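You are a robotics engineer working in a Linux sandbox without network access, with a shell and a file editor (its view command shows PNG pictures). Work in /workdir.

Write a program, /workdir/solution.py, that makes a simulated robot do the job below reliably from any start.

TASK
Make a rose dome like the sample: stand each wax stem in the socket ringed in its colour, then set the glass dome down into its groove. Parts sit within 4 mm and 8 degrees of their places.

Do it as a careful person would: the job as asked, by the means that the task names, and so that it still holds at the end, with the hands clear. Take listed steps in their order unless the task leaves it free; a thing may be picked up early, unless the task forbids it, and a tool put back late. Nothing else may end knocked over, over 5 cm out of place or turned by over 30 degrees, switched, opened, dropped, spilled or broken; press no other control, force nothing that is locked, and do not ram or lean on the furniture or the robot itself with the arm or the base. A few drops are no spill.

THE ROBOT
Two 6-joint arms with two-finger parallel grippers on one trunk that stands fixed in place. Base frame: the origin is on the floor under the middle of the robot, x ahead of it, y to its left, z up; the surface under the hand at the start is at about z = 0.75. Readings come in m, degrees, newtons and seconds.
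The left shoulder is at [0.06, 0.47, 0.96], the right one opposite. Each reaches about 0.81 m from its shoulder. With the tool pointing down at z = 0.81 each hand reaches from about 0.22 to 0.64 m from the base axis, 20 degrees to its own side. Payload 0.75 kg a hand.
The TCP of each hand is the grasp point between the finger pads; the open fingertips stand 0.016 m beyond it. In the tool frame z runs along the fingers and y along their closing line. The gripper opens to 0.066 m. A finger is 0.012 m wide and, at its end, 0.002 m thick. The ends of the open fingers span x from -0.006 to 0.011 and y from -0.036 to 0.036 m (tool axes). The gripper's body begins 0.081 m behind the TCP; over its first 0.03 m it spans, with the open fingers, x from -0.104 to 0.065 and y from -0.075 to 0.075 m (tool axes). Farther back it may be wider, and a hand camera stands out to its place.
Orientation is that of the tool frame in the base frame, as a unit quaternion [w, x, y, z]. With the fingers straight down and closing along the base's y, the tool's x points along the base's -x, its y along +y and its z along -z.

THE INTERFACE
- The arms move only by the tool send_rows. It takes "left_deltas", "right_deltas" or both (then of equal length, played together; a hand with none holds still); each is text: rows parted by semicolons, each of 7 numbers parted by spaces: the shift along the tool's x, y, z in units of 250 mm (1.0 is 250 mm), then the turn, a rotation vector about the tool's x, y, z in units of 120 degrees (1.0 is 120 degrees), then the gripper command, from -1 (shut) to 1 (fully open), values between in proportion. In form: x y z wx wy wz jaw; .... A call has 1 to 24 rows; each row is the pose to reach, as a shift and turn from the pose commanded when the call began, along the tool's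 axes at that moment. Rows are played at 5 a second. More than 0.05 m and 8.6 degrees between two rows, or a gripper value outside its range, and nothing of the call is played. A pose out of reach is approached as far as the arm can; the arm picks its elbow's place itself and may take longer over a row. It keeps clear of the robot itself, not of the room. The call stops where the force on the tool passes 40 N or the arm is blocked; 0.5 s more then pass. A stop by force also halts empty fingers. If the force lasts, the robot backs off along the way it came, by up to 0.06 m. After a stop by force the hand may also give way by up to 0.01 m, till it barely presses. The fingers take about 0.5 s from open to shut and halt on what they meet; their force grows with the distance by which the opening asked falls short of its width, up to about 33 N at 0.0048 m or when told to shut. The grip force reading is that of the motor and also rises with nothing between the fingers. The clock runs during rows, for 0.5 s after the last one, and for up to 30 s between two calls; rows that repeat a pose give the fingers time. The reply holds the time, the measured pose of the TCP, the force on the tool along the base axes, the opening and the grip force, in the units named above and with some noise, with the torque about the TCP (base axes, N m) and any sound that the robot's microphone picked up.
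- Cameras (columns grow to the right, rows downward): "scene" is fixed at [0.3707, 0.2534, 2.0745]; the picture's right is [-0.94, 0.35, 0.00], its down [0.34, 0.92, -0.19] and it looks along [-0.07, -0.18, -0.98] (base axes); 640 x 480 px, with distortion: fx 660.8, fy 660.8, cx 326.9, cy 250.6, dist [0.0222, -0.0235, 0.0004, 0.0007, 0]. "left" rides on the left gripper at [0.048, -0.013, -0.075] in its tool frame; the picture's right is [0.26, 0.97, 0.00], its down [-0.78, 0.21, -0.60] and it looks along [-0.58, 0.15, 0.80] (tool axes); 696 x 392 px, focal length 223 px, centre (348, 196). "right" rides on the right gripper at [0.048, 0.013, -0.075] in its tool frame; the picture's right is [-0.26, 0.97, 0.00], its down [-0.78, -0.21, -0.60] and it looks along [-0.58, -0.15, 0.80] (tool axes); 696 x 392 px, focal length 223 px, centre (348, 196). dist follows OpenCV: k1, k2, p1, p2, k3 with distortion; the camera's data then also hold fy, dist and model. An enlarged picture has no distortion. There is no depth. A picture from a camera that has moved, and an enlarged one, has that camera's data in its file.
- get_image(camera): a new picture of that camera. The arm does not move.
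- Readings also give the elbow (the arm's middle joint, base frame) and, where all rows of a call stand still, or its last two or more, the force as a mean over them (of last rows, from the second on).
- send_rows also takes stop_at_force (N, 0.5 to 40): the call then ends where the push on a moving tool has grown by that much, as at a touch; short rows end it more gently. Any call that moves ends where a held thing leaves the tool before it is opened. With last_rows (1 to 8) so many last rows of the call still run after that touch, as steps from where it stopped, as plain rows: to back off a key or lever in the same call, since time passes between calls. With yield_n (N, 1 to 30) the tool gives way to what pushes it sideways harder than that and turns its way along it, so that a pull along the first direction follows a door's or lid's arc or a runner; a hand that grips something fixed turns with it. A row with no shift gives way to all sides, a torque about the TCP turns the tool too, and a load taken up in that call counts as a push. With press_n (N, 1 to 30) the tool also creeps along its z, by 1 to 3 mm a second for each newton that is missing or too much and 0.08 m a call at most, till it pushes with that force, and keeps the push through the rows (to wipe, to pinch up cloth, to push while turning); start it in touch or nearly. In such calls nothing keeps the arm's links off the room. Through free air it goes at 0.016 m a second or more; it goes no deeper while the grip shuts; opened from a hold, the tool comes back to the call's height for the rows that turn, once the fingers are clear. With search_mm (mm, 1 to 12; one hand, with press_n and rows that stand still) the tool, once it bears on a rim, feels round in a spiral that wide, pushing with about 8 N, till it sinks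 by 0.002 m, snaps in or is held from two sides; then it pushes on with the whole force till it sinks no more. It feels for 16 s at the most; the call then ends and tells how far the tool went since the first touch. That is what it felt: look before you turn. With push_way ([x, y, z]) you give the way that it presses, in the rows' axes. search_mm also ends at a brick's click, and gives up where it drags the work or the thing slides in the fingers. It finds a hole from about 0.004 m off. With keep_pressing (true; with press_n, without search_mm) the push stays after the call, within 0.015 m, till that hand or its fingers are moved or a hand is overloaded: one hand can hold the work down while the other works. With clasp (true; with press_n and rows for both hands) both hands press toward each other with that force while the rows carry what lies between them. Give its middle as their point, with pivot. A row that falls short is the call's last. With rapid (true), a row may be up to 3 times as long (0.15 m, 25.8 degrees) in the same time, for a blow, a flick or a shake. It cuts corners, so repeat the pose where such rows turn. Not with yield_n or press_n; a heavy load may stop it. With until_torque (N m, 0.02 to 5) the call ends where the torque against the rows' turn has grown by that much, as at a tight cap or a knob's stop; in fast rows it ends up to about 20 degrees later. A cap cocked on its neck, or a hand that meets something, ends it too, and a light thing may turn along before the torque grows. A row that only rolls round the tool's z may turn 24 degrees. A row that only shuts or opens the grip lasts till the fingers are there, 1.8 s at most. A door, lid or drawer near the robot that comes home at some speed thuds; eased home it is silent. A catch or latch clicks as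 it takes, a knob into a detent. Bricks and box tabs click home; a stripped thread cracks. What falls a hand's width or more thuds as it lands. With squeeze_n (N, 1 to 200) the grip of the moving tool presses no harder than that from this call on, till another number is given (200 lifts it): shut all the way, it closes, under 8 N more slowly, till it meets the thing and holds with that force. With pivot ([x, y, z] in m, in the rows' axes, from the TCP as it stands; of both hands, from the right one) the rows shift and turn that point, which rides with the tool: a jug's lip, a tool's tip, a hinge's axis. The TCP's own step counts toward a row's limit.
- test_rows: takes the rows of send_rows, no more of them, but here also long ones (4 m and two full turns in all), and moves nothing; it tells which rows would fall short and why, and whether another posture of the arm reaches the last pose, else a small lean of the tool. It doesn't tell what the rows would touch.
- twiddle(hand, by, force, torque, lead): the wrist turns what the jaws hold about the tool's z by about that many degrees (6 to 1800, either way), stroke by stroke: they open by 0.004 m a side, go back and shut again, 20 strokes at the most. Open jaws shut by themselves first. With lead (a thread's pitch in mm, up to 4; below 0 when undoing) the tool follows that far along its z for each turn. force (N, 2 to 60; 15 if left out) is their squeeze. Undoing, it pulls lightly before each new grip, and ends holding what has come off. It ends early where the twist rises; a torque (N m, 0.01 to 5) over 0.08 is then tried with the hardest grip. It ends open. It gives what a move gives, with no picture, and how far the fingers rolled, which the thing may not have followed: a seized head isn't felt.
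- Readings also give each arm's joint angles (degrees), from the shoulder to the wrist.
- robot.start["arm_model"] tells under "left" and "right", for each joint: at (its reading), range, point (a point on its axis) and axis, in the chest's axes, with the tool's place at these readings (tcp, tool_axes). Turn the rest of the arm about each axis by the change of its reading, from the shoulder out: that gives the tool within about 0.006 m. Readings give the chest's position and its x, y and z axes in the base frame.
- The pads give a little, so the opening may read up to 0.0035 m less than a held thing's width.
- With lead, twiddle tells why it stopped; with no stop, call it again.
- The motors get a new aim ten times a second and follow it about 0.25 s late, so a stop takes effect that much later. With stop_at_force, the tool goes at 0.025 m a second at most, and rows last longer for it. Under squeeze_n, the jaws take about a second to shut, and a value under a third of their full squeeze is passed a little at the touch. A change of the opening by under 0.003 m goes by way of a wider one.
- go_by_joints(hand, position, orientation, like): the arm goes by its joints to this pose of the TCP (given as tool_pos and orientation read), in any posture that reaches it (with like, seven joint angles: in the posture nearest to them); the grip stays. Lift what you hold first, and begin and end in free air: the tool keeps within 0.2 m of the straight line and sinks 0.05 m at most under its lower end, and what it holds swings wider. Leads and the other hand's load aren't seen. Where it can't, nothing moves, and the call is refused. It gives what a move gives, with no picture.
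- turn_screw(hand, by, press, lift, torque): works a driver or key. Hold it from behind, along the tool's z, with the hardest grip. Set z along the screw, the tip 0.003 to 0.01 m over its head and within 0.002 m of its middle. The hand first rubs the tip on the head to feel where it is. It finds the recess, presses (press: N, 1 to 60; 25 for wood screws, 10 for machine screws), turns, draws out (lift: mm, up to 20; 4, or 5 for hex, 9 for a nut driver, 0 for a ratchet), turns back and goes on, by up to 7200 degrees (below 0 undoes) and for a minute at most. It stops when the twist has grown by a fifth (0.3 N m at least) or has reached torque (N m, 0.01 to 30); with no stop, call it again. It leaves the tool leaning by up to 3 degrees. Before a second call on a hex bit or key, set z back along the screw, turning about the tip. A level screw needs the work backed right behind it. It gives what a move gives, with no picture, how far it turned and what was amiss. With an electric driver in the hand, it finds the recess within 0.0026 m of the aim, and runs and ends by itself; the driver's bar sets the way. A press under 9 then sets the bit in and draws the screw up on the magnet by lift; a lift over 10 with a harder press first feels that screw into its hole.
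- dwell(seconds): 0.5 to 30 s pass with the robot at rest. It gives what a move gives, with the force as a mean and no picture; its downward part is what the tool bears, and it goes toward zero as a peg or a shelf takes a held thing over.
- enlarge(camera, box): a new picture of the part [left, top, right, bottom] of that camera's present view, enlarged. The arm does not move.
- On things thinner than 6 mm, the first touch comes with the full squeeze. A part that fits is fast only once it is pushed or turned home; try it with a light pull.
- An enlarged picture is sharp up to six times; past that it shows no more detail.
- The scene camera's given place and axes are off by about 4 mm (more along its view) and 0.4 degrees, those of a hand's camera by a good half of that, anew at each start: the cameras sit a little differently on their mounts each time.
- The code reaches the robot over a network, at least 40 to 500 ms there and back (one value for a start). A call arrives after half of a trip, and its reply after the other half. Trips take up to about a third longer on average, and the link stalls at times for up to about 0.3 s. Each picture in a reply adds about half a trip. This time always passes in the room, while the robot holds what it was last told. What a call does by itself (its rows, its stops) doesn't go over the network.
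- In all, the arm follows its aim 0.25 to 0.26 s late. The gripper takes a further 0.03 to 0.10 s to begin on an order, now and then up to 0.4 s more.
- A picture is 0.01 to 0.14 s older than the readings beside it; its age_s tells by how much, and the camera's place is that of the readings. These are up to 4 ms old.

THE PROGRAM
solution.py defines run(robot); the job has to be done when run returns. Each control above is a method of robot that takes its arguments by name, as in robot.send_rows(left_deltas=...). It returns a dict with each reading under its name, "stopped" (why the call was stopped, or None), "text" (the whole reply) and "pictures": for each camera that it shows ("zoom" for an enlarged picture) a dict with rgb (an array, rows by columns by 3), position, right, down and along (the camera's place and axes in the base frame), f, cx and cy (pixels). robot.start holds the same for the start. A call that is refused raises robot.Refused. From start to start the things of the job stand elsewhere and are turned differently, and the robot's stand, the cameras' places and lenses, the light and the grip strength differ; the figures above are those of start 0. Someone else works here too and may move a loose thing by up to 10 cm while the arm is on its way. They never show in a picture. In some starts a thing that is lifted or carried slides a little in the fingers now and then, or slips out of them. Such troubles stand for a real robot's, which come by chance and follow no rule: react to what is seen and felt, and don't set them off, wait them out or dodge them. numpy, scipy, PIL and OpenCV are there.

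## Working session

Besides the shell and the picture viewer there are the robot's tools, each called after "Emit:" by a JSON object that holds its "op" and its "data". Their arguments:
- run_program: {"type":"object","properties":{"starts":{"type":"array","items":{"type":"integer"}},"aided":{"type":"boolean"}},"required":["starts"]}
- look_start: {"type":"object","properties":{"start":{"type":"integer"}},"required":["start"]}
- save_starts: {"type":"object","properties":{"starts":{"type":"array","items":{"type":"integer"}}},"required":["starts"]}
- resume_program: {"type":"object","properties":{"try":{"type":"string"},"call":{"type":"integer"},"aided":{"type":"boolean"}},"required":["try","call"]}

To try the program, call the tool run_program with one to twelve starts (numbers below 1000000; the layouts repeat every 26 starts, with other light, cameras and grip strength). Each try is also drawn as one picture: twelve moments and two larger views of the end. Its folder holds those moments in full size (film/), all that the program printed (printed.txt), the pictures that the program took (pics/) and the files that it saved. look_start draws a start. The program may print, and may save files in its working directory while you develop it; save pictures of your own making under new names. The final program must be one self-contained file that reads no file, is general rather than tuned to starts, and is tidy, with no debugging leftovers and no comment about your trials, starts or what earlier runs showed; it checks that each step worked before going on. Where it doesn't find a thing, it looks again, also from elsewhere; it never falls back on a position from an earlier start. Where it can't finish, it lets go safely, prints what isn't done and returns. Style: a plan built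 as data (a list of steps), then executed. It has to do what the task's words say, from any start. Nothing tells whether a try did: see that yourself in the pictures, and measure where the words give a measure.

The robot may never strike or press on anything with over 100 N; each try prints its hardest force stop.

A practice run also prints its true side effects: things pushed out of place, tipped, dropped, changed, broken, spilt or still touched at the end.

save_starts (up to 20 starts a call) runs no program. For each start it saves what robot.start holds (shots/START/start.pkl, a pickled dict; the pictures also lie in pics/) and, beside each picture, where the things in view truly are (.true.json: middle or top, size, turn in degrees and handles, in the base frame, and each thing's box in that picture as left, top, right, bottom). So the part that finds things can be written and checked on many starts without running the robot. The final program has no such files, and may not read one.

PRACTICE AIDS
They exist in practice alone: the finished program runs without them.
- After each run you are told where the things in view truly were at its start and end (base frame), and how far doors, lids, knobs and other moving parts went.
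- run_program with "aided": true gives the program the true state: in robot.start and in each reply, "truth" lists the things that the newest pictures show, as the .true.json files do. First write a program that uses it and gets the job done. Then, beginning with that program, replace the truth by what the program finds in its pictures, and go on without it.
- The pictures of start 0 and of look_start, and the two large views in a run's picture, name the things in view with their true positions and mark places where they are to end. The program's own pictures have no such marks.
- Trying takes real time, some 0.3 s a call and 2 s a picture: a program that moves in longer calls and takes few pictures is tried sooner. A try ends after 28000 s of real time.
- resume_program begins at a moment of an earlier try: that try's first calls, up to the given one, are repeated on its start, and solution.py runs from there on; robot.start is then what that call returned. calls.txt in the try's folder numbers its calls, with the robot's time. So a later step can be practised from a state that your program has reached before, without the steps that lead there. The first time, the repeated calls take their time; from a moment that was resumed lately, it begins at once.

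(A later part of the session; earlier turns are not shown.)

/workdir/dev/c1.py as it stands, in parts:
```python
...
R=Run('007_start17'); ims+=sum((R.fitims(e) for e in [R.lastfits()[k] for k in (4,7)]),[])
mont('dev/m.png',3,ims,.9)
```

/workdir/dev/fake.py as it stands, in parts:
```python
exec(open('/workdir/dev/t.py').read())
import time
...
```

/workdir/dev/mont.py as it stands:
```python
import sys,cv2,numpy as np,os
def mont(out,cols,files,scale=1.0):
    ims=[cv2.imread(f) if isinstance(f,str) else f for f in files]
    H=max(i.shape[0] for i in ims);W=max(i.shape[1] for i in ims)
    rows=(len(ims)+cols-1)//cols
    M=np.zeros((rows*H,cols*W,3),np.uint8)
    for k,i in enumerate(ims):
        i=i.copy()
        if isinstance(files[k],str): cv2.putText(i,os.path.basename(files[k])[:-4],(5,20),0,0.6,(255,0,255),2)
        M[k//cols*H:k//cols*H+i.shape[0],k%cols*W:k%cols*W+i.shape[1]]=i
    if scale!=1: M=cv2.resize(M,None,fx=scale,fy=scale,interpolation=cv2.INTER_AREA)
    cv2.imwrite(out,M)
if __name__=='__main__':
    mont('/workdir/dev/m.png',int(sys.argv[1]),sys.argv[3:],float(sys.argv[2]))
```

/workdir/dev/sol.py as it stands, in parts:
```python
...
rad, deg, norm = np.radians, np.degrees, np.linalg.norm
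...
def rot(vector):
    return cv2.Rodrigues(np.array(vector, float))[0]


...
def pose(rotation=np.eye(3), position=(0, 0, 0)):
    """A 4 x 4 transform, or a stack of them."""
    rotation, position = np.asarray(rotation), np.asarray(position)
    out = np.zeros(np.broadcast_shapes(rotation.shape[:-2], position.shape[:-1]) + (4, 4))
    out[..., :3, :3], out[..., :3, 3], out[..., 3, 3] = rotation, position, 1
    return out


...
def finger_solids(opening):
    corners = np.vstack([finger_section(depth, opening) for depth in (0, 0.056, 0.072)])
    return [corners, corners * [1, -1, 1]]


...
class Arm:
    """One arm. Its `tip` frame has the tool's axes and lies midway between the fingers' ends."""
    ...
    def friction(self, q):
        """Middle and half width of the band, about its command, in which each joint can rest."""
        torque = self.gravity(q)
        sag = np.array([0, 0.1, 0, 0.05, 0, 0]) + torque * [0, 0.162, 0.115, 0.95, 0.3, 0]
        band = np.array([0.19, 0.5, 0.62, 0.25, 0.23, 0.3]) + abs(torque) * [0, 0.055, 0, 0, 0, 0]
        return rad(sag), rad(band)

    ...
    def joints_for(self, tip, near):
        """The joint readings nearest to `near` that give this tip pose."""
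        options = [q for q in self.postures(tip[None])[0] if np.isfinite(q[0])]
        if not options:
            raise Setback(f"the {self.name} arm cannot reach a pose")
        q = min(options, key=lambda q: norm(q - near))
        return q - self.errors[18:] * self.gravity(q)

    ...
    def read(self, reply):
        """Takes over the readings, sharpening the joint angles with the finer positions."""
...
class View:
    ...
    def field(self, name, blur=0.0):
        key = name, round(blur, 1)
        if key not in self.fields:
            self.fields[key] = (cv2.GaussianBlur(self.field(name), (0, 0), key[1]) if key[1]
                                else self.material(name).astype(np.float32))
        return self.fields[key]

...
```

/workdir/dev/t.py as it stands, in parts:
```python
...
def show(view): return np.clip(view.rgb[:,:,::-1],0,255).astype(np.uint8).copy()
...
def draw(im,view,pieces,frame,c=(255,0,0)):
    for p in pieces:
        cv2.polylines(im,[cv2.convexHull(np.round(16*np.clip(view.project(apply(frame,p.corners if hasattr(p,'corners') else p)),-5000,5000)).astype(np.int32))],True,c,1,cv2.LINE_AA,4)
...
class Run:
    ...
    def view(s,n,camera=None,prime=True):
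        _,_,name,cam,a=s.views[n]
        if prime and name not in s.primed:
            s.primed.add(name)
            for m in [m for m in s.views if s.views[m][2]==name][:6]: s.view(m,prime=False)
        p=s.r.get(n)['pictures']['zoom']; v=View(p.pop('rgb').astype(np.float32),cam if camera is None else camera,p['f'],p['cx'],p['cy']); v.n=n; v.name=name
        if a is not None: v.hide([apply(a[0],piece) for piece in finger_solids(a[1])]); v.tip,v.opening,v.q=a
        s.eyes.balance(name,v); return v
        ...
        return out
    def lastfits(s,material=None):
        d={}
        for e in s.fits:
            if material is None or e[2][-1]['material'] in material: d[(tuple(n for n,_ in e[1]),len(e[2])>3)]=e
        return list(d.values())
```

Emit:
{"op": "run_program", "data": {"starts": [0,2,17], "aided": true}}

```text
start 0: the program ran to its end; ended at 192 s after 136 calls; force stops 0; side effects: rd sprig1 is still touched; rd sprig1 does not stay where it was left; picture: runs/008_start0/film.png
truly, at the start (base frame, m): yellow wax rose stem middle [0.356, -0.127, 0.759], turned -51.0 degrees; pink wax rose stem middle [0.541, 0.234, 0.759], turned -103.0 degrees; red wax rose stem middle [0.315, 0.259, 0.758], turned -53.0 degrees; green leaf sprig middle [0.308, 0.124, 0.756], turned -14.0 degrees; green leaf sprig middle [0.334, -0.032, 0.756], turned -17.0 degrees; green leaf sprig middle [0.345, 0.019, 0.756], turned 133.0 degrees; glass dome middle [0.491, -0.17, 0.833], turned 146.0 degrees; walnut plinth middle [0.445, -0.02, 0.764], turned -90.0 degrees; finished sample middle [0.439, -0.365, 0.838], turned -90.0 degrees; drying block middle [0.41, 0.175, 0.762], turned -90.0 degrees; warming plate cord middle [0.649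, -0.24, 0.757]
truly, at the end (base frame, m): yellow wax rose stem middle [0.356, -0.127, 0.759], turned -51.0 degrees; pink wax rose stem middle [0.541, 0.234, 0.759], turned -103.0 degrees; red wax rose stem middle [0.315, 0.259, 0.758], turned -53.0 degrees; green leaf sprig middle [0.308, 0.124, 0.756], turned -14.0 degrees; green leaf sprig middle [0.46, 0.007, 0.836], turned 75.0 degrees; green leaf sprig middle [0.345, 0.019, 0.756], turned 133.0 degrees; glass dome middle [0.491, -0.17, 0.833], turned 146.0 degrees; walnut plinth middle [0.445, -0.02, 0.764], turned -90.0 degrees; drying block middle [0.41, 0.175, 0.762], turned -90.0 degrees; fan button middle [0.754, 0.041, 0.779], slid to -0.0 (shut 0.0, open 0.002); warming plate cord middle [0.649, -0.24, 0.757]; blue hand fan middle [0.775, 0.047, 0.768], turned -74.0 degrees; finished sample middle [0.439, -0.365, 0.838], turned -90.0 degrees; fan rotor middle [0.823, 0.061, 0.768], turned to 0.0 degrees (shut 0.0, open 360.0); warming plate middle [0.738, 0.263, 0.804], turned -88.0 degrees
truly, parts that move: fan button slides from 0 (shut) to 2 (open) mm: -0 at the start, -0 to -0 on the way, -0 at the end; fan rotor turns from 0 (shut) to 360 (open) degrees: 0 at the start, 0 to 0 on the way, 0 at the end; dial turns from 0 (shut) to 355 (open) degrees: 0 at the start, 0 to 0 on the way, 0 at the end
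left 10 [0.88 0.54 0.66 0.28 0.44 0.68 0.34 0.09 0.16 0.45] [ 0.94  0.79 -0.06 -2.58  1.93  0.36] [ 0.99 -0.85 -0.38] [ 1.57 -9.21  1.94]
right 10 [0.5  0.32 0.37 0.23 0.06 0.32 0.31 0.25 0.3  0.12] [ 0.81  0.73 -0.74 -3.31 -0.35 -3.55] [ 4.16 -2.26 -4.11] [-11.04  -6.92  -0.16]
   checkpoint at call 98 t 140.9
left sprig right cost 1.87 open 22 lean 66 place 18 bite 2.8 roll 0 q [ 54  35  91  12  41 155] -> [ 63  48  86 -95  47 132] call 106
   last look [ 0.39  0.17 -1.31] [[1.   0.84]]
   glide [0.35 1.32 2.57]
   settle [ 0.11 -0.29  0.4 ]
   glide [0.31 0.74 1.88]
   settle [ 0.16 -0.44  1.35]
   opening 0.0028 33.2 [-0.04 -0.66  1.78]
   opening 0.0028
Traceback (most recent call last):
  File "solution.py", line 1478, in run
    try: _run(SPY)
         ~~~~^^^^^
  File "solution.py", line 1426, in run
    insert_stem(rig,g,name,held)
    ~~~~~~~~~~~^^^^^^^^^^^^^^^^^
  File "solution.py", line 1383, in insert_stem
    rig.watch(observer, socket + np.outer([0.004, 0.02], UP),
    ~~~~~~~~~^^^^^^^^^^^^^^^^^^^^^^^^^^^^^^^^^^^^^^^^^^^^^^^^
  File "solution.py", line 1119, in watch
    self.travel(arm, q[best[np.argmin(costs)]])
    ~~~~~~~~~~~^^^^^^^^^^^^^^^^^^^^^^^^^^^^^^^^
  File "solution.py", line 1084, in travel
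    raise Setback(f"there is no free way for the {arm.name} arm")
<run_path>.Setback: there is no free way for the left arm

real 165 s, cpu 25 s

start 2: the program ran to its end; ended at 184 s after 141 calls; force stops 0; side effects: rd sprig1 is still touched; picture: runs/008_start2/film.png
truly, at the start (base frame, m): yellow wax rose stem middle [0.428, 0.423, 0.759], turned 109.0 degrees; pink wax rose stem middle [0.546, 0.33, 0.759], turned 17.0 degrees; red wax rose stem middle [0.591, 0.387, 0.759], turned -110.0 degrees; green leaf sprig middle [0.607, 0.183, 0.756], turned -172.0 degrees; green leaf sprig middle [0.34, 0.248, 0.756], turned 5.0 degrees; green leaf sprig middle [0.601, 0.254, 0.756], turned 96.0 degrees; glass dome middle [0.465, -0.086, 0.833], turned -143.0 degrees; drying block middle [0.46, 0.275, 0.762], turned -90.0 degrees; walnut plinth middle [0.495, 0.08, 0.764], turned -90.0 degrees; finished sample middle [0.489, -0.265, 0.838], turned -90.0 degrees
truly, at the end (base frame, m): yellow wax rose stem middle [0.428, 0.423, 0.759], turned 109.0 degrees; pink wax rose stem middle [0.546, 0.33, 0.759], turned 17.0 degrees; red wax rose stem middle [0.591, 0.387, 0.759], turned -110.0 degrees; green leaf sprig middle [0.607, 0.183, 0.756], turned -172.0 degrees; green leaf sprig middle [0.511, 0.099, 0.834], turned -80.0 degrees; green leaf sprig middle [0.601, 0.254, 0.756], turned 96.0 degrees; glass dome middle [0.465, -0.086, 0.833], turned -143.0 degrees; walnut plinth middle [0.495, 0.08, 0.764], turned -90.0 degrees; drying block middle [0.46, 0.275, 0.762], turned -90.0 degrees; warming plate cord middle [0.699, -0.14, 0.757]; blue hand fan middle [0.825, 0.147, 0.768], turned -74.0 degrees; finished sample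 middle [0.489, -0.265, 0.838], turned -90.0 degrees; fan rotor middle [0.873, 0.161, 0.768], turned to 0.0 degrees (shut 0.0, open 360.0); warming plate middle [0.788, 0.363, 0.804], turned -88.0 degrees
truly, parts that move: fan rotor turns from 0 (shut) to 360 (open) degrees: 0 at the start, 0 to 0 on the way, 0 at the end; dial turns from 0 (shut) to 355 (open) degrees: 0 at the start, 0 to 0 on the way, 0 at the end; fan button slides from 0 (shut) to 2 (open) mm: -0 at the start, -0 to -0 on the way, -0 at the end
left 10 [0.19 0.61 0.53 0.09 0.15 0.3  0.24 0.14 0.2  0.05] [-0.14  0.28 -0.09  0.87 -0.69  1.9 ] [ 1.86  2.16 -1.02] [-4.01  0.3   0.67]
right 10 [0.25 0.62 0.6  0.15 0.09 0.12 0.07 0.18 0.16 0.41] [ 0.03 -0.37  0.08 -1.02 -2.12  1.56] [ 3.61 -0.22 -3.52] [-9.37  1.53  1.22]
   checkpoint at call 103 t 136.5
left sprig left cost 1.81 open 22 lean 66 place 18 bite 3.1 roll 0 q [ 31  17 125  23  33  99] -> [  48   39  106 -136   39  152] call 111
   last look [-0.1  -0.22 -1.38] [[1.  0.9]]
   glide [ 1.24 -1.54  0.72]
   settle [-2.11  1.37 -0.42]
   glide [ 0.99 -0.67  1.61]
   settle [ 1.06 -0.83  1.61]
   opening 0.0029 32.0 [ 0.12 -0.08  1.71]
   opening 0.0029
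Traceback (most recent call last):
  File "solution.py", line 1478, in run
    try: _run(SPY)
         ~~~~^^^^^
  File "solution.py", line 1426, in run
    insert_stem(rig,g,name,held)
    ~~~~~~~~~~~^^^^^^^^^^^^^^^^^
  File "solution.py", line 1383, in insert_stem
    rig.watch(observer, socket + np.outer([0.004, 0.02], UP),
    ~~~~~~~~~^^^^^^^^^^^^^^^^^^^^^^^^^^^^^^^^^^^^^^^^^^^^^^^^
  File "solution.py", line 1118, in watch
    raise Setback(f"the {arm.name} camera cannot get a view")
<run_path>.Setback: the right camera cannot get a view

real 152 s, cpu 20 s

start 17: the program ran to its end; ended at 276 s after 192 calls; force stops 0; side effects: rd sprig2 is still touched; picture: runs/008_start17/film.png
truly, at the start (base frame, m): yellow wax rose stem middle [0.512, 0.119, 0.759], turned 67.0 degrees; pink wax rose stem middle [0.276, 0.136, 0.759], turned 134.0 degrees; red wax rose stem middle [0.411, 0.162, 0.779], turned -62.0 degrees; green leaf sprig middle [0.247, 0.221, 0.756], turned -20.0 degrees; green leaf sprig middle [0.289, 0.031, 0.756], turned 86.0 degrees; green leaf sprig middle [0.486, -0.13, 0.756], turned 153.0 degrees; glass dome middle [0.321, -0.222, 0.833], turned -81.0 degrees; walnut plinth middle [0.395, -0.02, 0.764], turned -90.0 degrees; drying block middle [0.365, 0.165, 0.762], turned -90.0 degrees; finished sample middle [0.389, -0.365, 0.838], turned -90.0 degrees; warming plate cord middle [0.599, -0.24, 0.757]
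truly, at the end (base frame, m): yellow wax rose stem middle [0.512, 0.119, 0.759], turned 67.0 degrees; pink wax rose stem middle [0.276, 0.136, 0.759], turned 134.0 degrees; red wax rose stem middle [0.411, 0.162, 0.779], turned -62.0 degrees; green leaf sprig middle [0.247, 0.221, 0.756], turned -20.0 degrees; green leaf sprig middle [0.289, 0.031, 0.756], turned 86.0 degrees; green leaf sprig middle [0.382, -0.007, 0.805], turned -35.0 degrees; glass dome middle [0.321, -0.222, 0.833], turned -81.0 degrees; walnut plinth middle [0.381, -0.026, 0.764], turned -75.0 degrees; drying block middle [0.365, 0.165, 0.762], turned -90.0 degrees; fan button middle [0.704, 0.041, 0.779], slid to -0.0 (shut 0.0, open 0.002); warming plate middle [0.688, 0.263, 0.804], turned -88.0 degrees; blue hand fan middle [0.725, 0.047, 0.768], turned -74.0 degrees; warming plate cord middle [0.599, -0.24, 0.757]; finished sample middle [0.389, -0.365, 0.838], turned -90.0 degrees; fan rotor middle [0.773, 0.061, 0.768], turned to 0.0 degrees (shut 0.0, open 360.0)
truly, parts that move: fan button slides from 0 (shut) to 2 (open) mm: -0 at the start, -0 to -0 on the way, -0 at the end; fan rotor turns from 0 (shut) to 360 (open) degrees: 0 at the start, 0 to 0 on the way, 0 at the end; dial turns from 0 (shut) to 355 (open) degrees: 0 at the start, 0 to 0 on the way, 0 at the end; wick case lid turns from 0 (shut) to 125 (open) degrees: -0 at the start, -0 to -0 on the way, -0 at the end
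2.04]
   glide [1.53 0.9  1.96]
   settle [0.51 0.56 1.88]
   opening 0.0029 27.5 [ 2.83 -2.79  1.99]
   opening 0.0029
     plinth right [-0.49 -0.05  0.19] [[0.9 0.7 1.  1.  1.  1.  1. ]]
     plinth left [-0.81  1.32  0.46] [[0.9 0.  1.  1.  1.  0.8 0.9]]
   not seen
   seen foot [ 1.26  2.2  23.53] axis [-0.17 -0.37] vs held [0. 0. 0.]
   glide [0.37 2.66 2.7 ]
   settle [0.9  0.62 0.77]
     plinth right [-0.79  0.09  0.14] [[0.  0.1 1.  1.  1.  1.  1. ]]
     plinth left [-1.66  1.37  0.6 ] [[0.4 0.1 0.  0.9 1.  0.  0.7]]
   seen foot [2.71 0.96 4.04] axis [-1.38  1.32] vs held [ 1.71  0.14 -1.12]
   glide [-0.07 -0.75  0.74]
   settle [2.55 1.63 1.87]
     plinth right [-0.73 -0.05  0.01] [[0.  0.1 1.  1.  1.  1.  1. ]]
     plinth left [-1.7   1.14  1.34] [[0.3 0.1 0.  0.9 1.  0.  0.7]]
   seen foot [2.53 1.93 4.12] axis [-0.59 -0.25] vs held [-0.05  0.07 -0.13]
   glide [ 0.12 -1.02  0.65]
   settle [-0.05 -0.19  0.32]
     plinth right [-0.58  0.41  0.17] [[0.  0.  1.  0.9 1.  1.  0.4]]
     plinth left [-1.62  1.61  2.18] [[0.4 0.  0.  0.9 0.4 0.1 0.7]]
   not seen
   seen foot [-0.05 -0.19 -2.68] axis [-0.28  0.12] vs held [0. 0. 0.]
   glide [1.03 1.71 2.28]
   settle [-0.03  0.45  0.1 ]
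     plinth right [-1.36  0.42 -0.06] [[0.1 0.  0.9 0.6 0.5 1.  0. ]]
     plinth left [-1.89  1.76  2.9 ] [[0.4 0.  0.  0.8 0.  0.1 0.8]]
   not seen
   seen foot [-0.03  0.45 -7.98] axis [0.05 0.11] vs held [0. 0. 0.]
   [192] STOPPED stopped in row 7 (right hand): the held thing left the tool; the commanded pose is now the measured one
Traceback (most recent call last):
  File "solution.py", line 1478, in run
    try: _run(SPY)
         ~~~~^^^^^
  File "solution.py", line 1426, in run
    insert_stem(rig,g,name,held)
    ~~~~~~~~~~~^^^^^^^^^^^^^^^^^
  File "solution.py", line 1406, in insert_stem
    arm.glide(backed_off(arm.tip, APPROACH), 0.04)
    ~~~~~~~~~^^^^^^^^^^^^^^^^^^^^^^^^^^^^^^^^^^^^^
  File "solution.py", line 375, in glide
    self.follow(path[1:])
    ~~~~~~~~~~~^^^^^^^^^^
  File "solution.py", line 362, in follow
    self.play(commands)
    ~~~~~~~~~^^^^^^^^^^
  File "solution.py", line 320, in play
    self.take_reply(reply)
    ~~~~~~~~~~~~~~~^^^^^^^
  File "solution.py", line 327, in take_reply
    raise Setback(f"the {self.name} arm was stopped: {reply['stopped']}")
<run_path>.Setback: the right arm was stopped: stopped in row 7 (right hand): the held thing left the tool; the commanded pose is now the measured one

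real 250 s, cpu 25 s
```

```bash
cd /workdir && head -8 runs/008_start17/printed.txt; cat > dev/v.py <<'EOF'
# v.py run first last [cols scale]: hand views with their last fits
exec(open('/workdir/dev/t.py').read())
R=Run(sys.argv[1]); a,b=int(sys.argv[2]),int(sys.argv[3]); ims=[]
for n in R.views:
    if a<=n<=b:
        v=R.view(n); im=show(v); last={}
        for e in R.fits:
            for k,(m,cam) in enumerate(e[1]):
                if m==n: last[(e[2][0]['material'],len(e[2])>3)]=(e,cam,k)
        txt='%d %s'%(n,v.name)
        if hasattr(v,'tip') and 'f' in sys.argv[6:]: draw(im,v,finger_solids(v.opening),v.tip,(0,0,255))
        if 'raw' not in sys.argv[6:]:
            for e,cam,k in last.values(): v.camera=cam; draw(im,v,[p['corners'] for p in e[2]],e[4]); txt+=' '+str(np.round(e[5][k][:2],1))
        cv2.putText(im,txt,(5,18),0,.55,(255,0,255),2); ims.append(im)
mont('dev/m.png',int(sys.argv[4]) if len(sys.argv)>4 else 3,ims,float(sys.argv[5]) if len(sys.argv)>5 else .8)
EOF
python3 dev/v.py 008_start17 110 200 3 .85
```

```text
left 10 [0.52 0.34 0.58 0.24 0.38 0.14 0.12 0.21 0.39 0.25] [ 1.28  0.18  0.25 -4.97 -1.6  -1.43] [ 0.99 -1.82 -1.19] [-1.64 -5.    0.26]
right 10 [0.31 0.72 0.42 0.27 0.09 0.31 0.14 0.44 0.15 0.22] [-0.07 -0.17 -0.53  0.49 -0.23 -1.09] [-1.56  0.3   0.44] [ 4.13 -1.69  0.96]
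   checkpoint at call 96 t 146.3
left sprig right cost 1.69 open 22 lean 66 place 17 bite 3.3 roll 0 q [ 36  41  80   6  46 156] -> [ 69  46  91 -97  51 133] call 107
   last look [ 0.09  0.01 -1.15] [[1.   0.96]]
   glide [0.93 1.2  1.2 ]
   settle [1.85 1.68 2.04]
   glide [1.53 0.9  1.96]
```

View /workdir/dev/m.png

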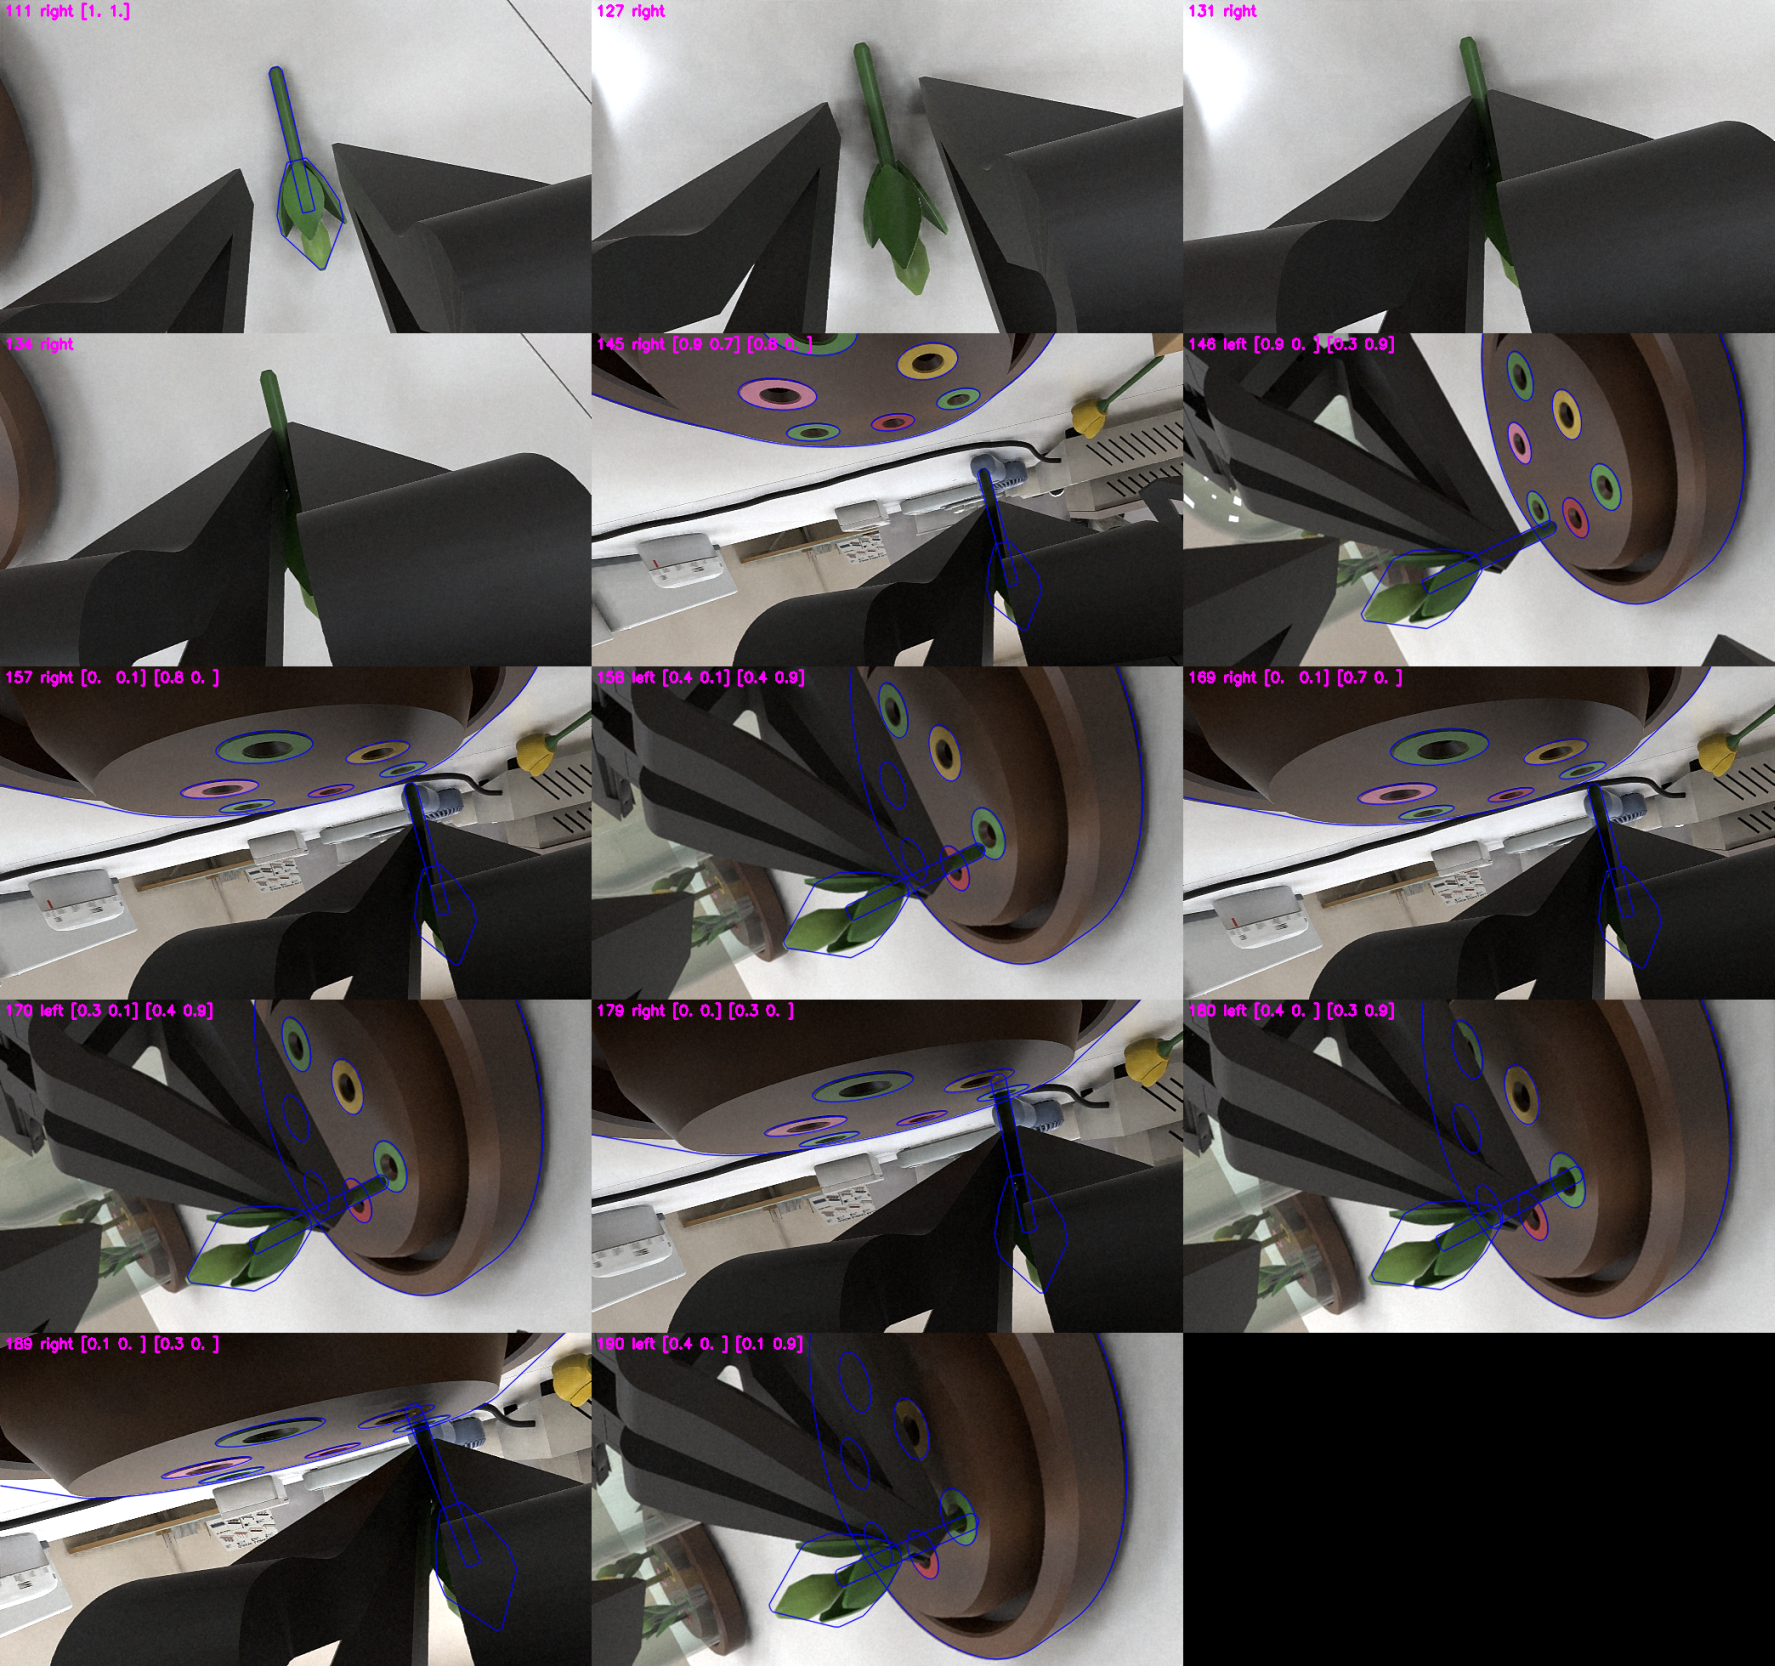

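```bash
cd /workdir && cat > dev/d1.py <<'EOF'
exec(open('/workdir/dev/t.py').read())
np.set_printoptions(precision=2,sign=' ',floatmode='fixed')
R=Run(sys.argv[1]); h=sys.argv[2]; a=Arm(R.r,h); lo,hi=map(int,sys.argv[3:5])
cmd=a.command
for n,(name,kw,r) in enumerate(R.log):
    if name=='go_by_joints' and kw['hand']==h:
        w,x,y,z=kw['orientation']; cmd=pose(Rotation.from_quat([x,y,z,w]).as_matrix(),kw['position'])
    if name=='send_rows' and h+'_deltas' in kw:
        row=np.array(kw[h+'_deltas'].split(';')[-1].split(),float); cmd=cmd@pose(rot(row[3:6]*rad(120)),row[:3]*.25)
    if h+'_tool_pos' in r:
        q0=a.q; a.read(r)
        if lo<=n<=hi:
            c=a.joints_for(cmd@a.tip_mount,a.q); sag,band=a.friction(a.q)
            print(n,name[:5],'%.1f'%r['t'],'dq',deg(a.q-q0),'(cmd+sag-q)/band',(c+sag-a.q)/band,r[h+'_opening'],r[h+'_finger_force'],r[h+'_ft_force'])
print(deg(band))
EOF
python3 dev/d1.py 008_start17 right 109 200; python3 - <<'EOF'
exec(open('/workdir/dev/t.py').read())
R=Run('008_start17'); print(R.log[192][2]['text'][:300]); 
ims=[]
for n,(u,v) in ((157,(485,160)),(158,(440,222)),(146,(415,235)),(145,(468,180))):
    V=R.view(n); print(V.rgb[v,u-12:u+13:2].round().astype(int).tolist())
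    c=V.rgb[v-50:v+50,u-50:u+50,::-1]; ims+=[cv2.resize(np.clip(c*3,0,255).astype(np.uint8),None,fx=4,fy=4),cv2.resize((255*np.dstack([V.field('green')[v-50:v+50,u-50:u+50]]*3)).astype(np.uint8),None,fx=4,fy=4)]
mont('dev/m.png',4,ims)
EOF
```

```text
109 go_by 170.5 dq [-21.13   5.30   2.70  42.73 -17.57   6.30] (cmd+sag-q)/band [ 0.05  0.98  0.61  1.17 -1.94  1.14] 0.022 0.1 [-0.2, -0.4, 1.0]
110 dwell 171.7 dq [-0.00  0.05  0.14  0.20 -0.34  0.10] (cmd+sag-q)/band [ 0.05  0.92  0.39  0.36 -0.46  0.81] 0.022 0.1 [1.3, 0.3, 2.1]
112 send_ 174.1 dq [ 0.50  4.43 -2.27 -0.02 -2.35  0.20] (cmd+sag-q)/band [ 0.58  1.06 -0.83  1.48 -0.20 -0.29] 0.022 0.1 [-5.2, -4.0, 2.2]
113 dwell 175.3 dq [-0.00  0.04 -0.04  0.00 -0.02  0.00] (cmd+sag-q)/band [ 0.60  1.02 -0.77  1.48 -0.13 -0.29] 0.022 0.2 [-5.3, -3.7, 2.4]
114 send_ 176.7 dq [-0.12  0.00  0.72  0.22 -0.00 -0.30] (cmd+sag-q)/band [-0.78  0.44  0.07  0.60  1.88 -0.73] 0.022 0.1 [3.4, 3.3, -0.7]
115 dwell 177.9 dq [-0.00 -0.00  0.03 -0.00  0.02  0.00] (cmd+sag-q)/band [-0.76  0.44  0.02  0.61  1.79 -0.73] 0.022 0.2 [3.0, 2.5, -0.4]
116 send_ 179.2 dq [ 0.14  0.01 -0.30 -0.39  0.32  0.40] (cmd+sag-q)/band [ 0.51  0.52 -1.49  0.18  0.95 -0.06] 0.022 0.1 [-3.3, -0.6, -0.8]
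117 dwell 180.4 dq [-0.00 -0.00 -0.04  0.00 -0.02  0.00] (cmd+sag-q)/band [ 0.51  0.52 -1.43  0.18  1.05 -0.06] 0.022 0.0 [-1.4, -1.8, -0.3]
118 send_ 181.8 dq [-0.12 -0.01 -0.58  0.50 -0.20 -0.60] (cmd+sag-q)/band [-0.85  0.29 -0.71  0.15 -0.61 -0.06] 0.022 0.1 [-3.5, -2.0, -0.4]
119 send_ 183.1 dq [ 0.08  0.76 -0.19 -0.21 -0.61  0.20] (cmd+sag-q)/band [ 1.01  1.17 -0.95 -0.86  0.23  1.26] 0.022 0.4 [-5.3, -4.7, 2.6]
120 dwell 184.3 dq [ 0.00  0.03 -0.05  0.00 -0.02  0.00] (cmd+sag-q)/band [ 0.99  1.14 -0.88 -0.87  0.31  1.26] 0.022 0.1 [-5.6, -5.7, 4.6]
121 send_ 185.7 dq [-0.08 -0.09  0.24  0.39 -0.28 -0.10] (cmd+sag-q)/band [ 0.41  1.23  0.73 -0.45  3.54  1.59] 0.0221 0.5 [5.1, 3.6, 5.9]
122 dwell 186.9 dq [ 0.04 -0.01  0.01 -0.11  0.01  0.10] (cmd+sag-q)/band [ 0.22  1.25  0.72 -0.01  3.49  1.26] 0.0221 0.5 [4.8, 3.7, 3.5]
123 send_ 188.2 dq [ 0.08  0.04 -0.14 -0.40  0.38  0.50] (cmd+sag-q)/band [ 0.83  1.36 -1.05 -0.42  2.44 -0.23] 0.022 0.9 [-4.7, -4.2, 3.0]
124 dwell 189.4 dq [ 0.02  0.03 -0.05 -0.10  0.02  0.00] (cmd+sag-q)/band [ 0.75  1.33 -0.97 -0.03  2.35 -0.23] 0.0221 0.8 [-4.7, -3.4, 5.3]
125 send_ 190.8 dq [-0.18 -0.00  0.01  0.80  0.19 -1.40] (cmd+sag-q)/band [-0.29  1.46  0.24 -1.26  2.04  2.26] 0.022 0.2 [-0.4, -0.5, 4.7]
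126 dwell 192.0 dq [-0.03  0.00  0.00  0.11  0.00 -0.10] (cmd+sag-q)/band [-0.13  1.46  0.24 -1.72  2.03  2.59] 0.0221 0.2 [-0.7, -0.7, 5.0]
128 send_ 194.0 dq [-0.29 -0.01 -0.08 -0.49  0.13  0.40] (cmd+sag-q)/band [ 1.38  1.46  0.36  0.26  1.46  1.26] 0.0068 0.2 [4.1, 1.7, 6.1]
129 send_ 194.9 dq [-0.00 -0.02  0.05  0.00 -0.03  0.10] (cmd+sag-q)/band [ 1.39  1.48  0.28  0.25  1.58  0.92] 0.0029 27.5 [4.2, 1.8, 8.5]
130 dwell 196.1 dq [ 0.00  0.00  0.00  0.00  0.00  0.00] (cmd+sag-q)/band [ 1.39  1.48  0.28  0.25  1.58  0.92] 0.0029 27.9 [2.9, 2.2, 8.0]
132 send_ 198.6 dq [ 0.64 -4.04 -0.00 -0.82  3.69  1.60] (cmd+sag-q)/band [ 0.07 -0.51 -1.52 -0.44  2.22 -0.04] 0.0029 28.0 [0.3, 0.3, -4.5]
133 dwell 199.8 dq [ 0.01 -0.03 -0.06  0.00  0.02  0.00] (cmd+sag-q)/band [ 0.01 -0.47 -1.43 -0.45  2.14 -0.04] 0.0029 27.8 [0.8, 0.3, -3.9]
135 go_by 202.3 dq [ 16.22  -3.60   6.66 -51.60   2.37 -11.90] (cmd+sag-q)/band [ 0.51 -0.78  0.37  0.00 -0.63 -1.04] 0.0029 28.0 [5.1, 6.5, -2.5]
136 go_by 204.3 dq [ 16.25  -3.65   6.61 -51.70   1.94 -12.00] (cmd+sag-q)/band [ 0.17 -0.80  0.13  1.09 -0.08 -1.05] 0.0029 28.1 [3.5, 7.3, -2.9]
137 go_by 205.5 dq [-0.15 11.37 -0.02 -0.01 -0.27  0.20] (cmd+sag-q)/band [-0.43  1.28 -1.23  2.54 -0.28 -1.72] 0.0029 28.0 [-2.2, -5.5, 3.4]
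138 go_by 208.9 dq [ 0.02  0.36 -0.59  0.50  0.05 -0.50] (cmd+sag-q)/band [-0.52  0.90 -0.27  0.53 -0.51 -0.05] 0.0029 28.6 [-1.7, -4.1, 1.8]
139 go_by 210.7 dq [-0.01  0.01 -0.02 -0.01 -0.01  0.00] (cmd+sag-q)/band [-0.48  0.89 -0.25  0.56 -0.46 -0.05] 0.0029 27.7 [-1.1, -3.8, 1.9]
140 go_by 212.1 dq [-0.01  0.02 -0.04  0.02  0.01  0.00] (cmd+sag-q)/band [-0.44  0.87 -0.18  0.47 -0.51 -0.05] 0.0029 27.7 [-1.9, -2.7, 2.1]
141 go_by 213.5 dq [ 0.00  0.01 -0.01 -0.00 -0.01  0.00] (cmd+sag-q)/band [-0.45  0.86 -0.16  0.49 -0.45 -0.05] 0.0029 28.3 [-0.9, -3.2, 0.8]
142 go_by 214.7 dq [ 0.00  0.04 -0.05 -0.02  0.03  0.00] (cmd+sag-q)/band [-0.46  0.81 -0.08  0.55 -0.59 -0.05] 0.0029 28.0 [-1.4, -2.2, 1.9]
143 dwell 215.9 dq [-0.00  0.01  0.00 -0.00 -0.01  0.00] (cmd+sag-q)/band [-0.46  0.80 -0.08  0.55 -0.56 -0.05] 0.0029 27.7 [-1.1, -2.8, 2.7]
144 dwell 217.2 dq [ 0.00  0.00 -0.01 -0.00 -0.01  0.00] (cmd+sag-q)/band [-0.47  0.80 -0.06  0.57 -0.53 -0.05] 0.0029 27.7 [-1.8, -2.5, 1.4]
147 send_ 220.6 dq [ 0.11  2.39 -0.67 -1.39  0.29  2.00] (cmd+sag-q)/band [ 0.34  1.02 -0.29 -0.95  0.66  1.87] 0.0029 28.2 [-2.6, -5.3, 2.7]
148 dwell 221.8 dq [ 0.02  0.02 -0.02 -0.01  0.07  0.00] (cmd+sag-q)/band [ 0.24  1.00 -0.26 -0.91  0.35  1.87] 0.0029 27.9 [-2.1, -4.8, 3.3]
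149 send_ 223.2 dq [-0.20 -0.02  1.11 -0.29 -0.26  0.80] (cmd+sag-q)/band [-0.48  0.01 -0.06  1.73 -0.51 -0.80] 0.0029 27.9 [2.0, 4.8, -3.4]
150 dwell 224.4 dq [-0.00 -0.01  0.01  0.00  0.01  0.00] (cmd+sag-q)/band [-0.47  0.03 -0.07  1.71 -0.57 -0.80] 0.0029 28.1 [1.3, 4.8, -1.8]
151 send_ 225.7 dq [ 0.17 -0.02 -0.70  0.50  0.11 -0.60] (cmd+sag-q)/band [ 0.61  1.00 -0.95  0.79  0.97 -0.80] 0.0029 27.9 [-1.1, -4.8, 2.4]
152 dwell 226.9 dq [-0.00  0.00 -0.03 -0.01 -0.01  0.00] (cmd+sag-q)/band [ 0.63  1.00 -0.90  0.83  1.02 -0.80] 0.0029 28.4 [-1.6, -4.0, 1.8]
153 send_ 228.3 dq [-0.01  0.03  0.63 -0.49  0.19  0.60] (cmd+sag-q)/band [-1.33  1.06  0.08  0.21 -0.81 -0.80] 0.0029 27.6 [0.7, 0.8, 2.6]
154 dwell 229.5 dq [ 0.00  0.01  0.03  0.01 -0.00  0.00] (cmd+sag-q)/band [-1.34  1.05  0.03  0.18 -0.81 -0.80] 0.0029 27.9 [0.5, 0.6, 2.1]
155 send_ 230.8 dq [-0.12  0.03 -0.92  0.59 -0.22 -1.00] (cmd+sag-q)/band [-0.93 -0.03 -0.48 -0.17 -0.84  0.53] 0.0029 28.0 [-1.3, -2.2, -1.3]
156 dwell 232.1 dq [-0.00 -0.02 -0.03 -0.01  0.01  0.00] (cmd+sag-q)/band [-0.92 -0.01 -0.43 -0.13 -0.86  0.53] 0.0029 27.7 [-1.5, -0.9, -1.6]
159 send_ 234.7 dq [-0.23 -0.93  1.40 -0.20 -1.48  1.70] (cmd+sag-q)/band [-0.57 -0.69  0.41 -0.04 -0.02  1.00] 0.0029 27.4 [2.5, 6.5, -6.1]
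160 dwell 236.0 dq [-0.04 -0.14  0.15 -0.09 -0.12  0.10] (cmd+sag-q)/band [-0.34 -0.54  0.18  0.31  0.51  0.67] 0.0029 27.8 [2.0, 6.4, -6.5]
161 send_ 237.3 dq [ 0.19  0.07 -0.41  0.30  0.44 -0.50] (cmd+sag-q)/band [ 0.66  1.39 -1.16  0.85  0.62  0.34] 0.0029 28.2 [-1.9, -5.3, 3.2]
162 dwell 238.5 dq [ 0.01  0.02 -0.04 -0.01  0.01  0.00] (cmd+sag-q)/band [ 0.61  1.37 -1.10  0.91  0.57  0.34] 0.0029 28.0 [-0.7, -5.9, 3.2]
163 send_ 239.9 dq [-0.02  0.28 -0.17 -0.29 -0.12  0.70] (cmd+sag-q)/band [-1.29  1.22 -0.90  0.28 -0.92  0.00] 0.0029 27.9 [-2.1, -4.3, 2.2]
164 dwell 241.1 dq [-0.01  0.01 -0.02 -0.01 -0.01  0.10] (cmd+sag-q)/band [-1.26  1.21 -0.87  0.30 -0.88 -0.33] 0.0029 28.4 [-2.1, -5.0, 2.5]
165 send_ 242.4 dq [-0.00  0.08  0.38  0.69  0.16 -1.00] (cmd+sag-q)/band [-1.42  1.16  0.59 -0.69  0.33  1.00] 0.0029 28.2 [-0.9, -1.6, 3.4]
166 dwell 243.6 dq [-0.00 -0.00  0.01  0.00  0.01  0.00] (cmd+sag-q)/band [-1.41  1.17  0.57 -0.70  0.30  1.00] 0.0029 28.0 [0.0, -1.5, 3.2]
167 send_ 245.0 dq [-0.27  0.02 -0.56 -0.99 -0.29  0.90] (cmd+sag-q)/band [-0.12 -0.56 -0.52  1.25 -0.35  0.00] 0.0029 28.3 [0.5, 2.2, -3.3]
168 dwell 246.2 dq [ 0.01 -0.02 -0.02 -0.01  0.01  0.00] (cmd+sag-q)/band [-0.16 -0.53 -0.49  1.28 -0.38  0.00] 0.0029 27.7 [-0.2, 1.3, -2.2]
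171 send_ 248.9 dq [ 0.06  0.32  0.59 -0.10 -0.16  0.70] (cmd+sag-q)/band [ 1.18  1.18  0.56  1.58 -1.31  0.37] 0.0029 27.8 [0.1, -1.0, 2.9]
172 dwell 250.1 dq [ 0.01  0.02  0.02 -0.09 -0.01  0.00] (cmd+sag-q)/band [ 1.15  1.16  0.53  1.95 -1.26  0.37] 0.0029 28.4 [0.6, 1.0, 4.1]
173 send_ 251.4 dq [ 0.01  0.13 -0.63  0.39 -0.12 -0.80] (cmd+sag-q)/band [ 1.00  1.02 -0.46  0.41 -0.75  1.03] 0.0029 28.5 [-2.0, -6.8, 3.9]
174 dwell 252.7 dq [-0.00  0.03 -0.05 -0.02  0.00  0.00] (cmd+sag-q)/band [ 1.00  0.99 -0.39  0.47 -0.76  1.03] 0.0029 28.2 [-3.2, -6.2, 4.1]
175 send_ 254.0 dq [ 0.02 -0.02  0.24  0.01  0.03  0.10] (cmd+sag-q)/band [ 0.50 -0.24  1.23 -1.59  1.12  2.70] 0.0029 27.8 [2.2, 4.7, -2.1]
176 dwell 255.2 dq [-0.00 -0.06  0.06  0.02 -0.03  0.00] (cmd+sag-q)/band [ 0.50 -0.18  1.14 -1.66  1.24  2.70] 0.0029 27.5 [1.2, 3.7, -2.9]
177 send_ 256.5 dq [ 0.06  0.10  0.14 -0.42  0.30  0.40] (cmd+sag-q)/band [-0.29  0.96  1.01 -0.45  0.10  1.83] 0.0029 28.6 [1.4, 0.8, 2.6]
178 dwell 257.8 dq [-0.00 -0.01  0.03 -0.02 -0.02  0.20] (cmd+sag-q)/band [-0.28  0.97  0.95 -0.36  0.18  1.17] 0.0029 28.0 [1.5, 2.5, 2.3]
181 send_ 260.6 dq [-0.06  0.70 -0.72 -0.07 -0.06  0.50] (cmd+sag-q)/band [-1.08  0.99 -0.28 -1.72 -1.70  1.35] 0.0029 28.0 [-4.1, -5.1, 3.3]
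182 dwell 261.8 dq [-0.02  0.01 -0.02 -0.01 -0.03  0.00] (cmd+sag-q)/band [-0.98  0.99 -0.25 -1.67 -1.58  1.35] 0.0029 28.0 [-4.0, -5.6, 3.6]
183 send_ 263.1 dq [-0.00 -0.02  0.34 -0.29 -0.07  0.00] (cmd+sag-q)/band [ 0.02 -0.29  1.20 -0.54 -1.26  1.35] 0.0029 27.9 [1.6, 5.2, -2.8]
184 dwell 264.4 dq [ 0.02  0.00  0.02  0.01  0.02  0.00] (cmd+sag-q)/band [-0.07 -0.29  1.17 -0.58 -1.36  1.35] 0.0029 27.7 [2.8, 5.6, -3.0]
185 send_ 265.7 dq [-0.01 -0.01  0.25 -0.12 -0.16  0.30] (cmd+sag-q)/band [-0.20  0.01  0.88  1.90 -0.90  0.60] 0.0029 28.2 [1.9, 4.8, -1.7]
186 dwell 266.9 dq [-0.01 -0.02  0.03  0.01 -0.07  0.10] (cmd+sag-q)/band [-0.15  0.03  0.83  1.85 -0.59  0.26] 0.0029 27.5 [2.2, 3.8, -1.4]
187 send_ 268.2 dq [-0.00  0.00 -0.24  0.39 -0.02 -0.60] (cmd+sag-q)/band [ 0.07  1.03 -0.89  0.87  1.73  0.02] 0.0029 27.9 [-1.9, -4.4, 2.0]
188 dwell 269.5 dq [ 0.03  0.04 -0.07  0.01  0.11  0.00] (cmd+sag-q)/band [-0.07  0.98 -0.78  0.84  1.25  0.02] 0.0029 27.8 [-2.5, -5.5, 1.6]
191 send_ 273.4 dq [ 0.00 -0.01 -0.10  0.30  0.01 -0.60] (cmd+sag-q)/band [-0.07  0.99 -0.62 -0.36  1.23  2.02] 0.015 3.7 [-0.5, -2.1, 0.3]
192 send_ 275.9 dq [ 3.28 -4.32  6.09  1.60  2.29  1.50] (cmd+sag-q)/band [ 1.54 -0.89  0.04  1.60  1.19  0.33] 0.0139 0.0 [0.2, -2.0, 0.4]
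[ 0.19  0.91  0.62  0.25  0.23  0.30]
t: 275.9
left_tool_pos: [0.441, 0.0902, 0.8711]
left_orientation: [0.065, 0.301, 0.797, -0.519]
left_ft_force: [1.3, -0.5, 0.3]
left_wrist_torque: [-0.02, 0.0, -0.03]
left_opening: 0.066
left_finger_force: 0.1
left_joint angles: [26.1, 40.0, 0.0, 89.3, 75.3, 64.2, -60.7]
left_elbow: [0.274, 0.3649, 
[[107, 109, 120], [89, 95, 115], [87, 98, 112], [67, 75, 77], [24, 28, 16], [17, 25, 10], [15, 21, 5], [19, 26, 11], [24, 27, 15], [31, 38, 25], [48, 52, 54], [86, 95, 110], [82, 89, 107]]
[[32, 41, 19], [31, 38, 15], [28, 40, 14], [28, 44, 16], [26, 41, 17], [31, 45, 17], [29, 40, 15], [31, 47, 17], [25, 43, 15], [33, 45, 22], [32, 48, 20], [32, 48, 19], [34, 48, 24]]
[[38, 38, 28], [37, 40, 23], [29, 37, 21], [31, 41, 21], [40, 49, 31], [45, 57, 35], [40, 54, 31], [39, 54, 28], [43, 57, 36], [44, 57, 33], [44, 57, 36], [40, 55, 33], [44, 56, 38]]
[[109, 118, 138], [103, 117, 129], [31, 40, 29], [30, 37, 25], [34, 41, 28], [31, 40, 26], [29, 38, 20], [32, 37, 24], [93, 99, 109], [72, 77, 90], [53, 56, 69], [109, 114, 134], [79, 83, 102]]
```

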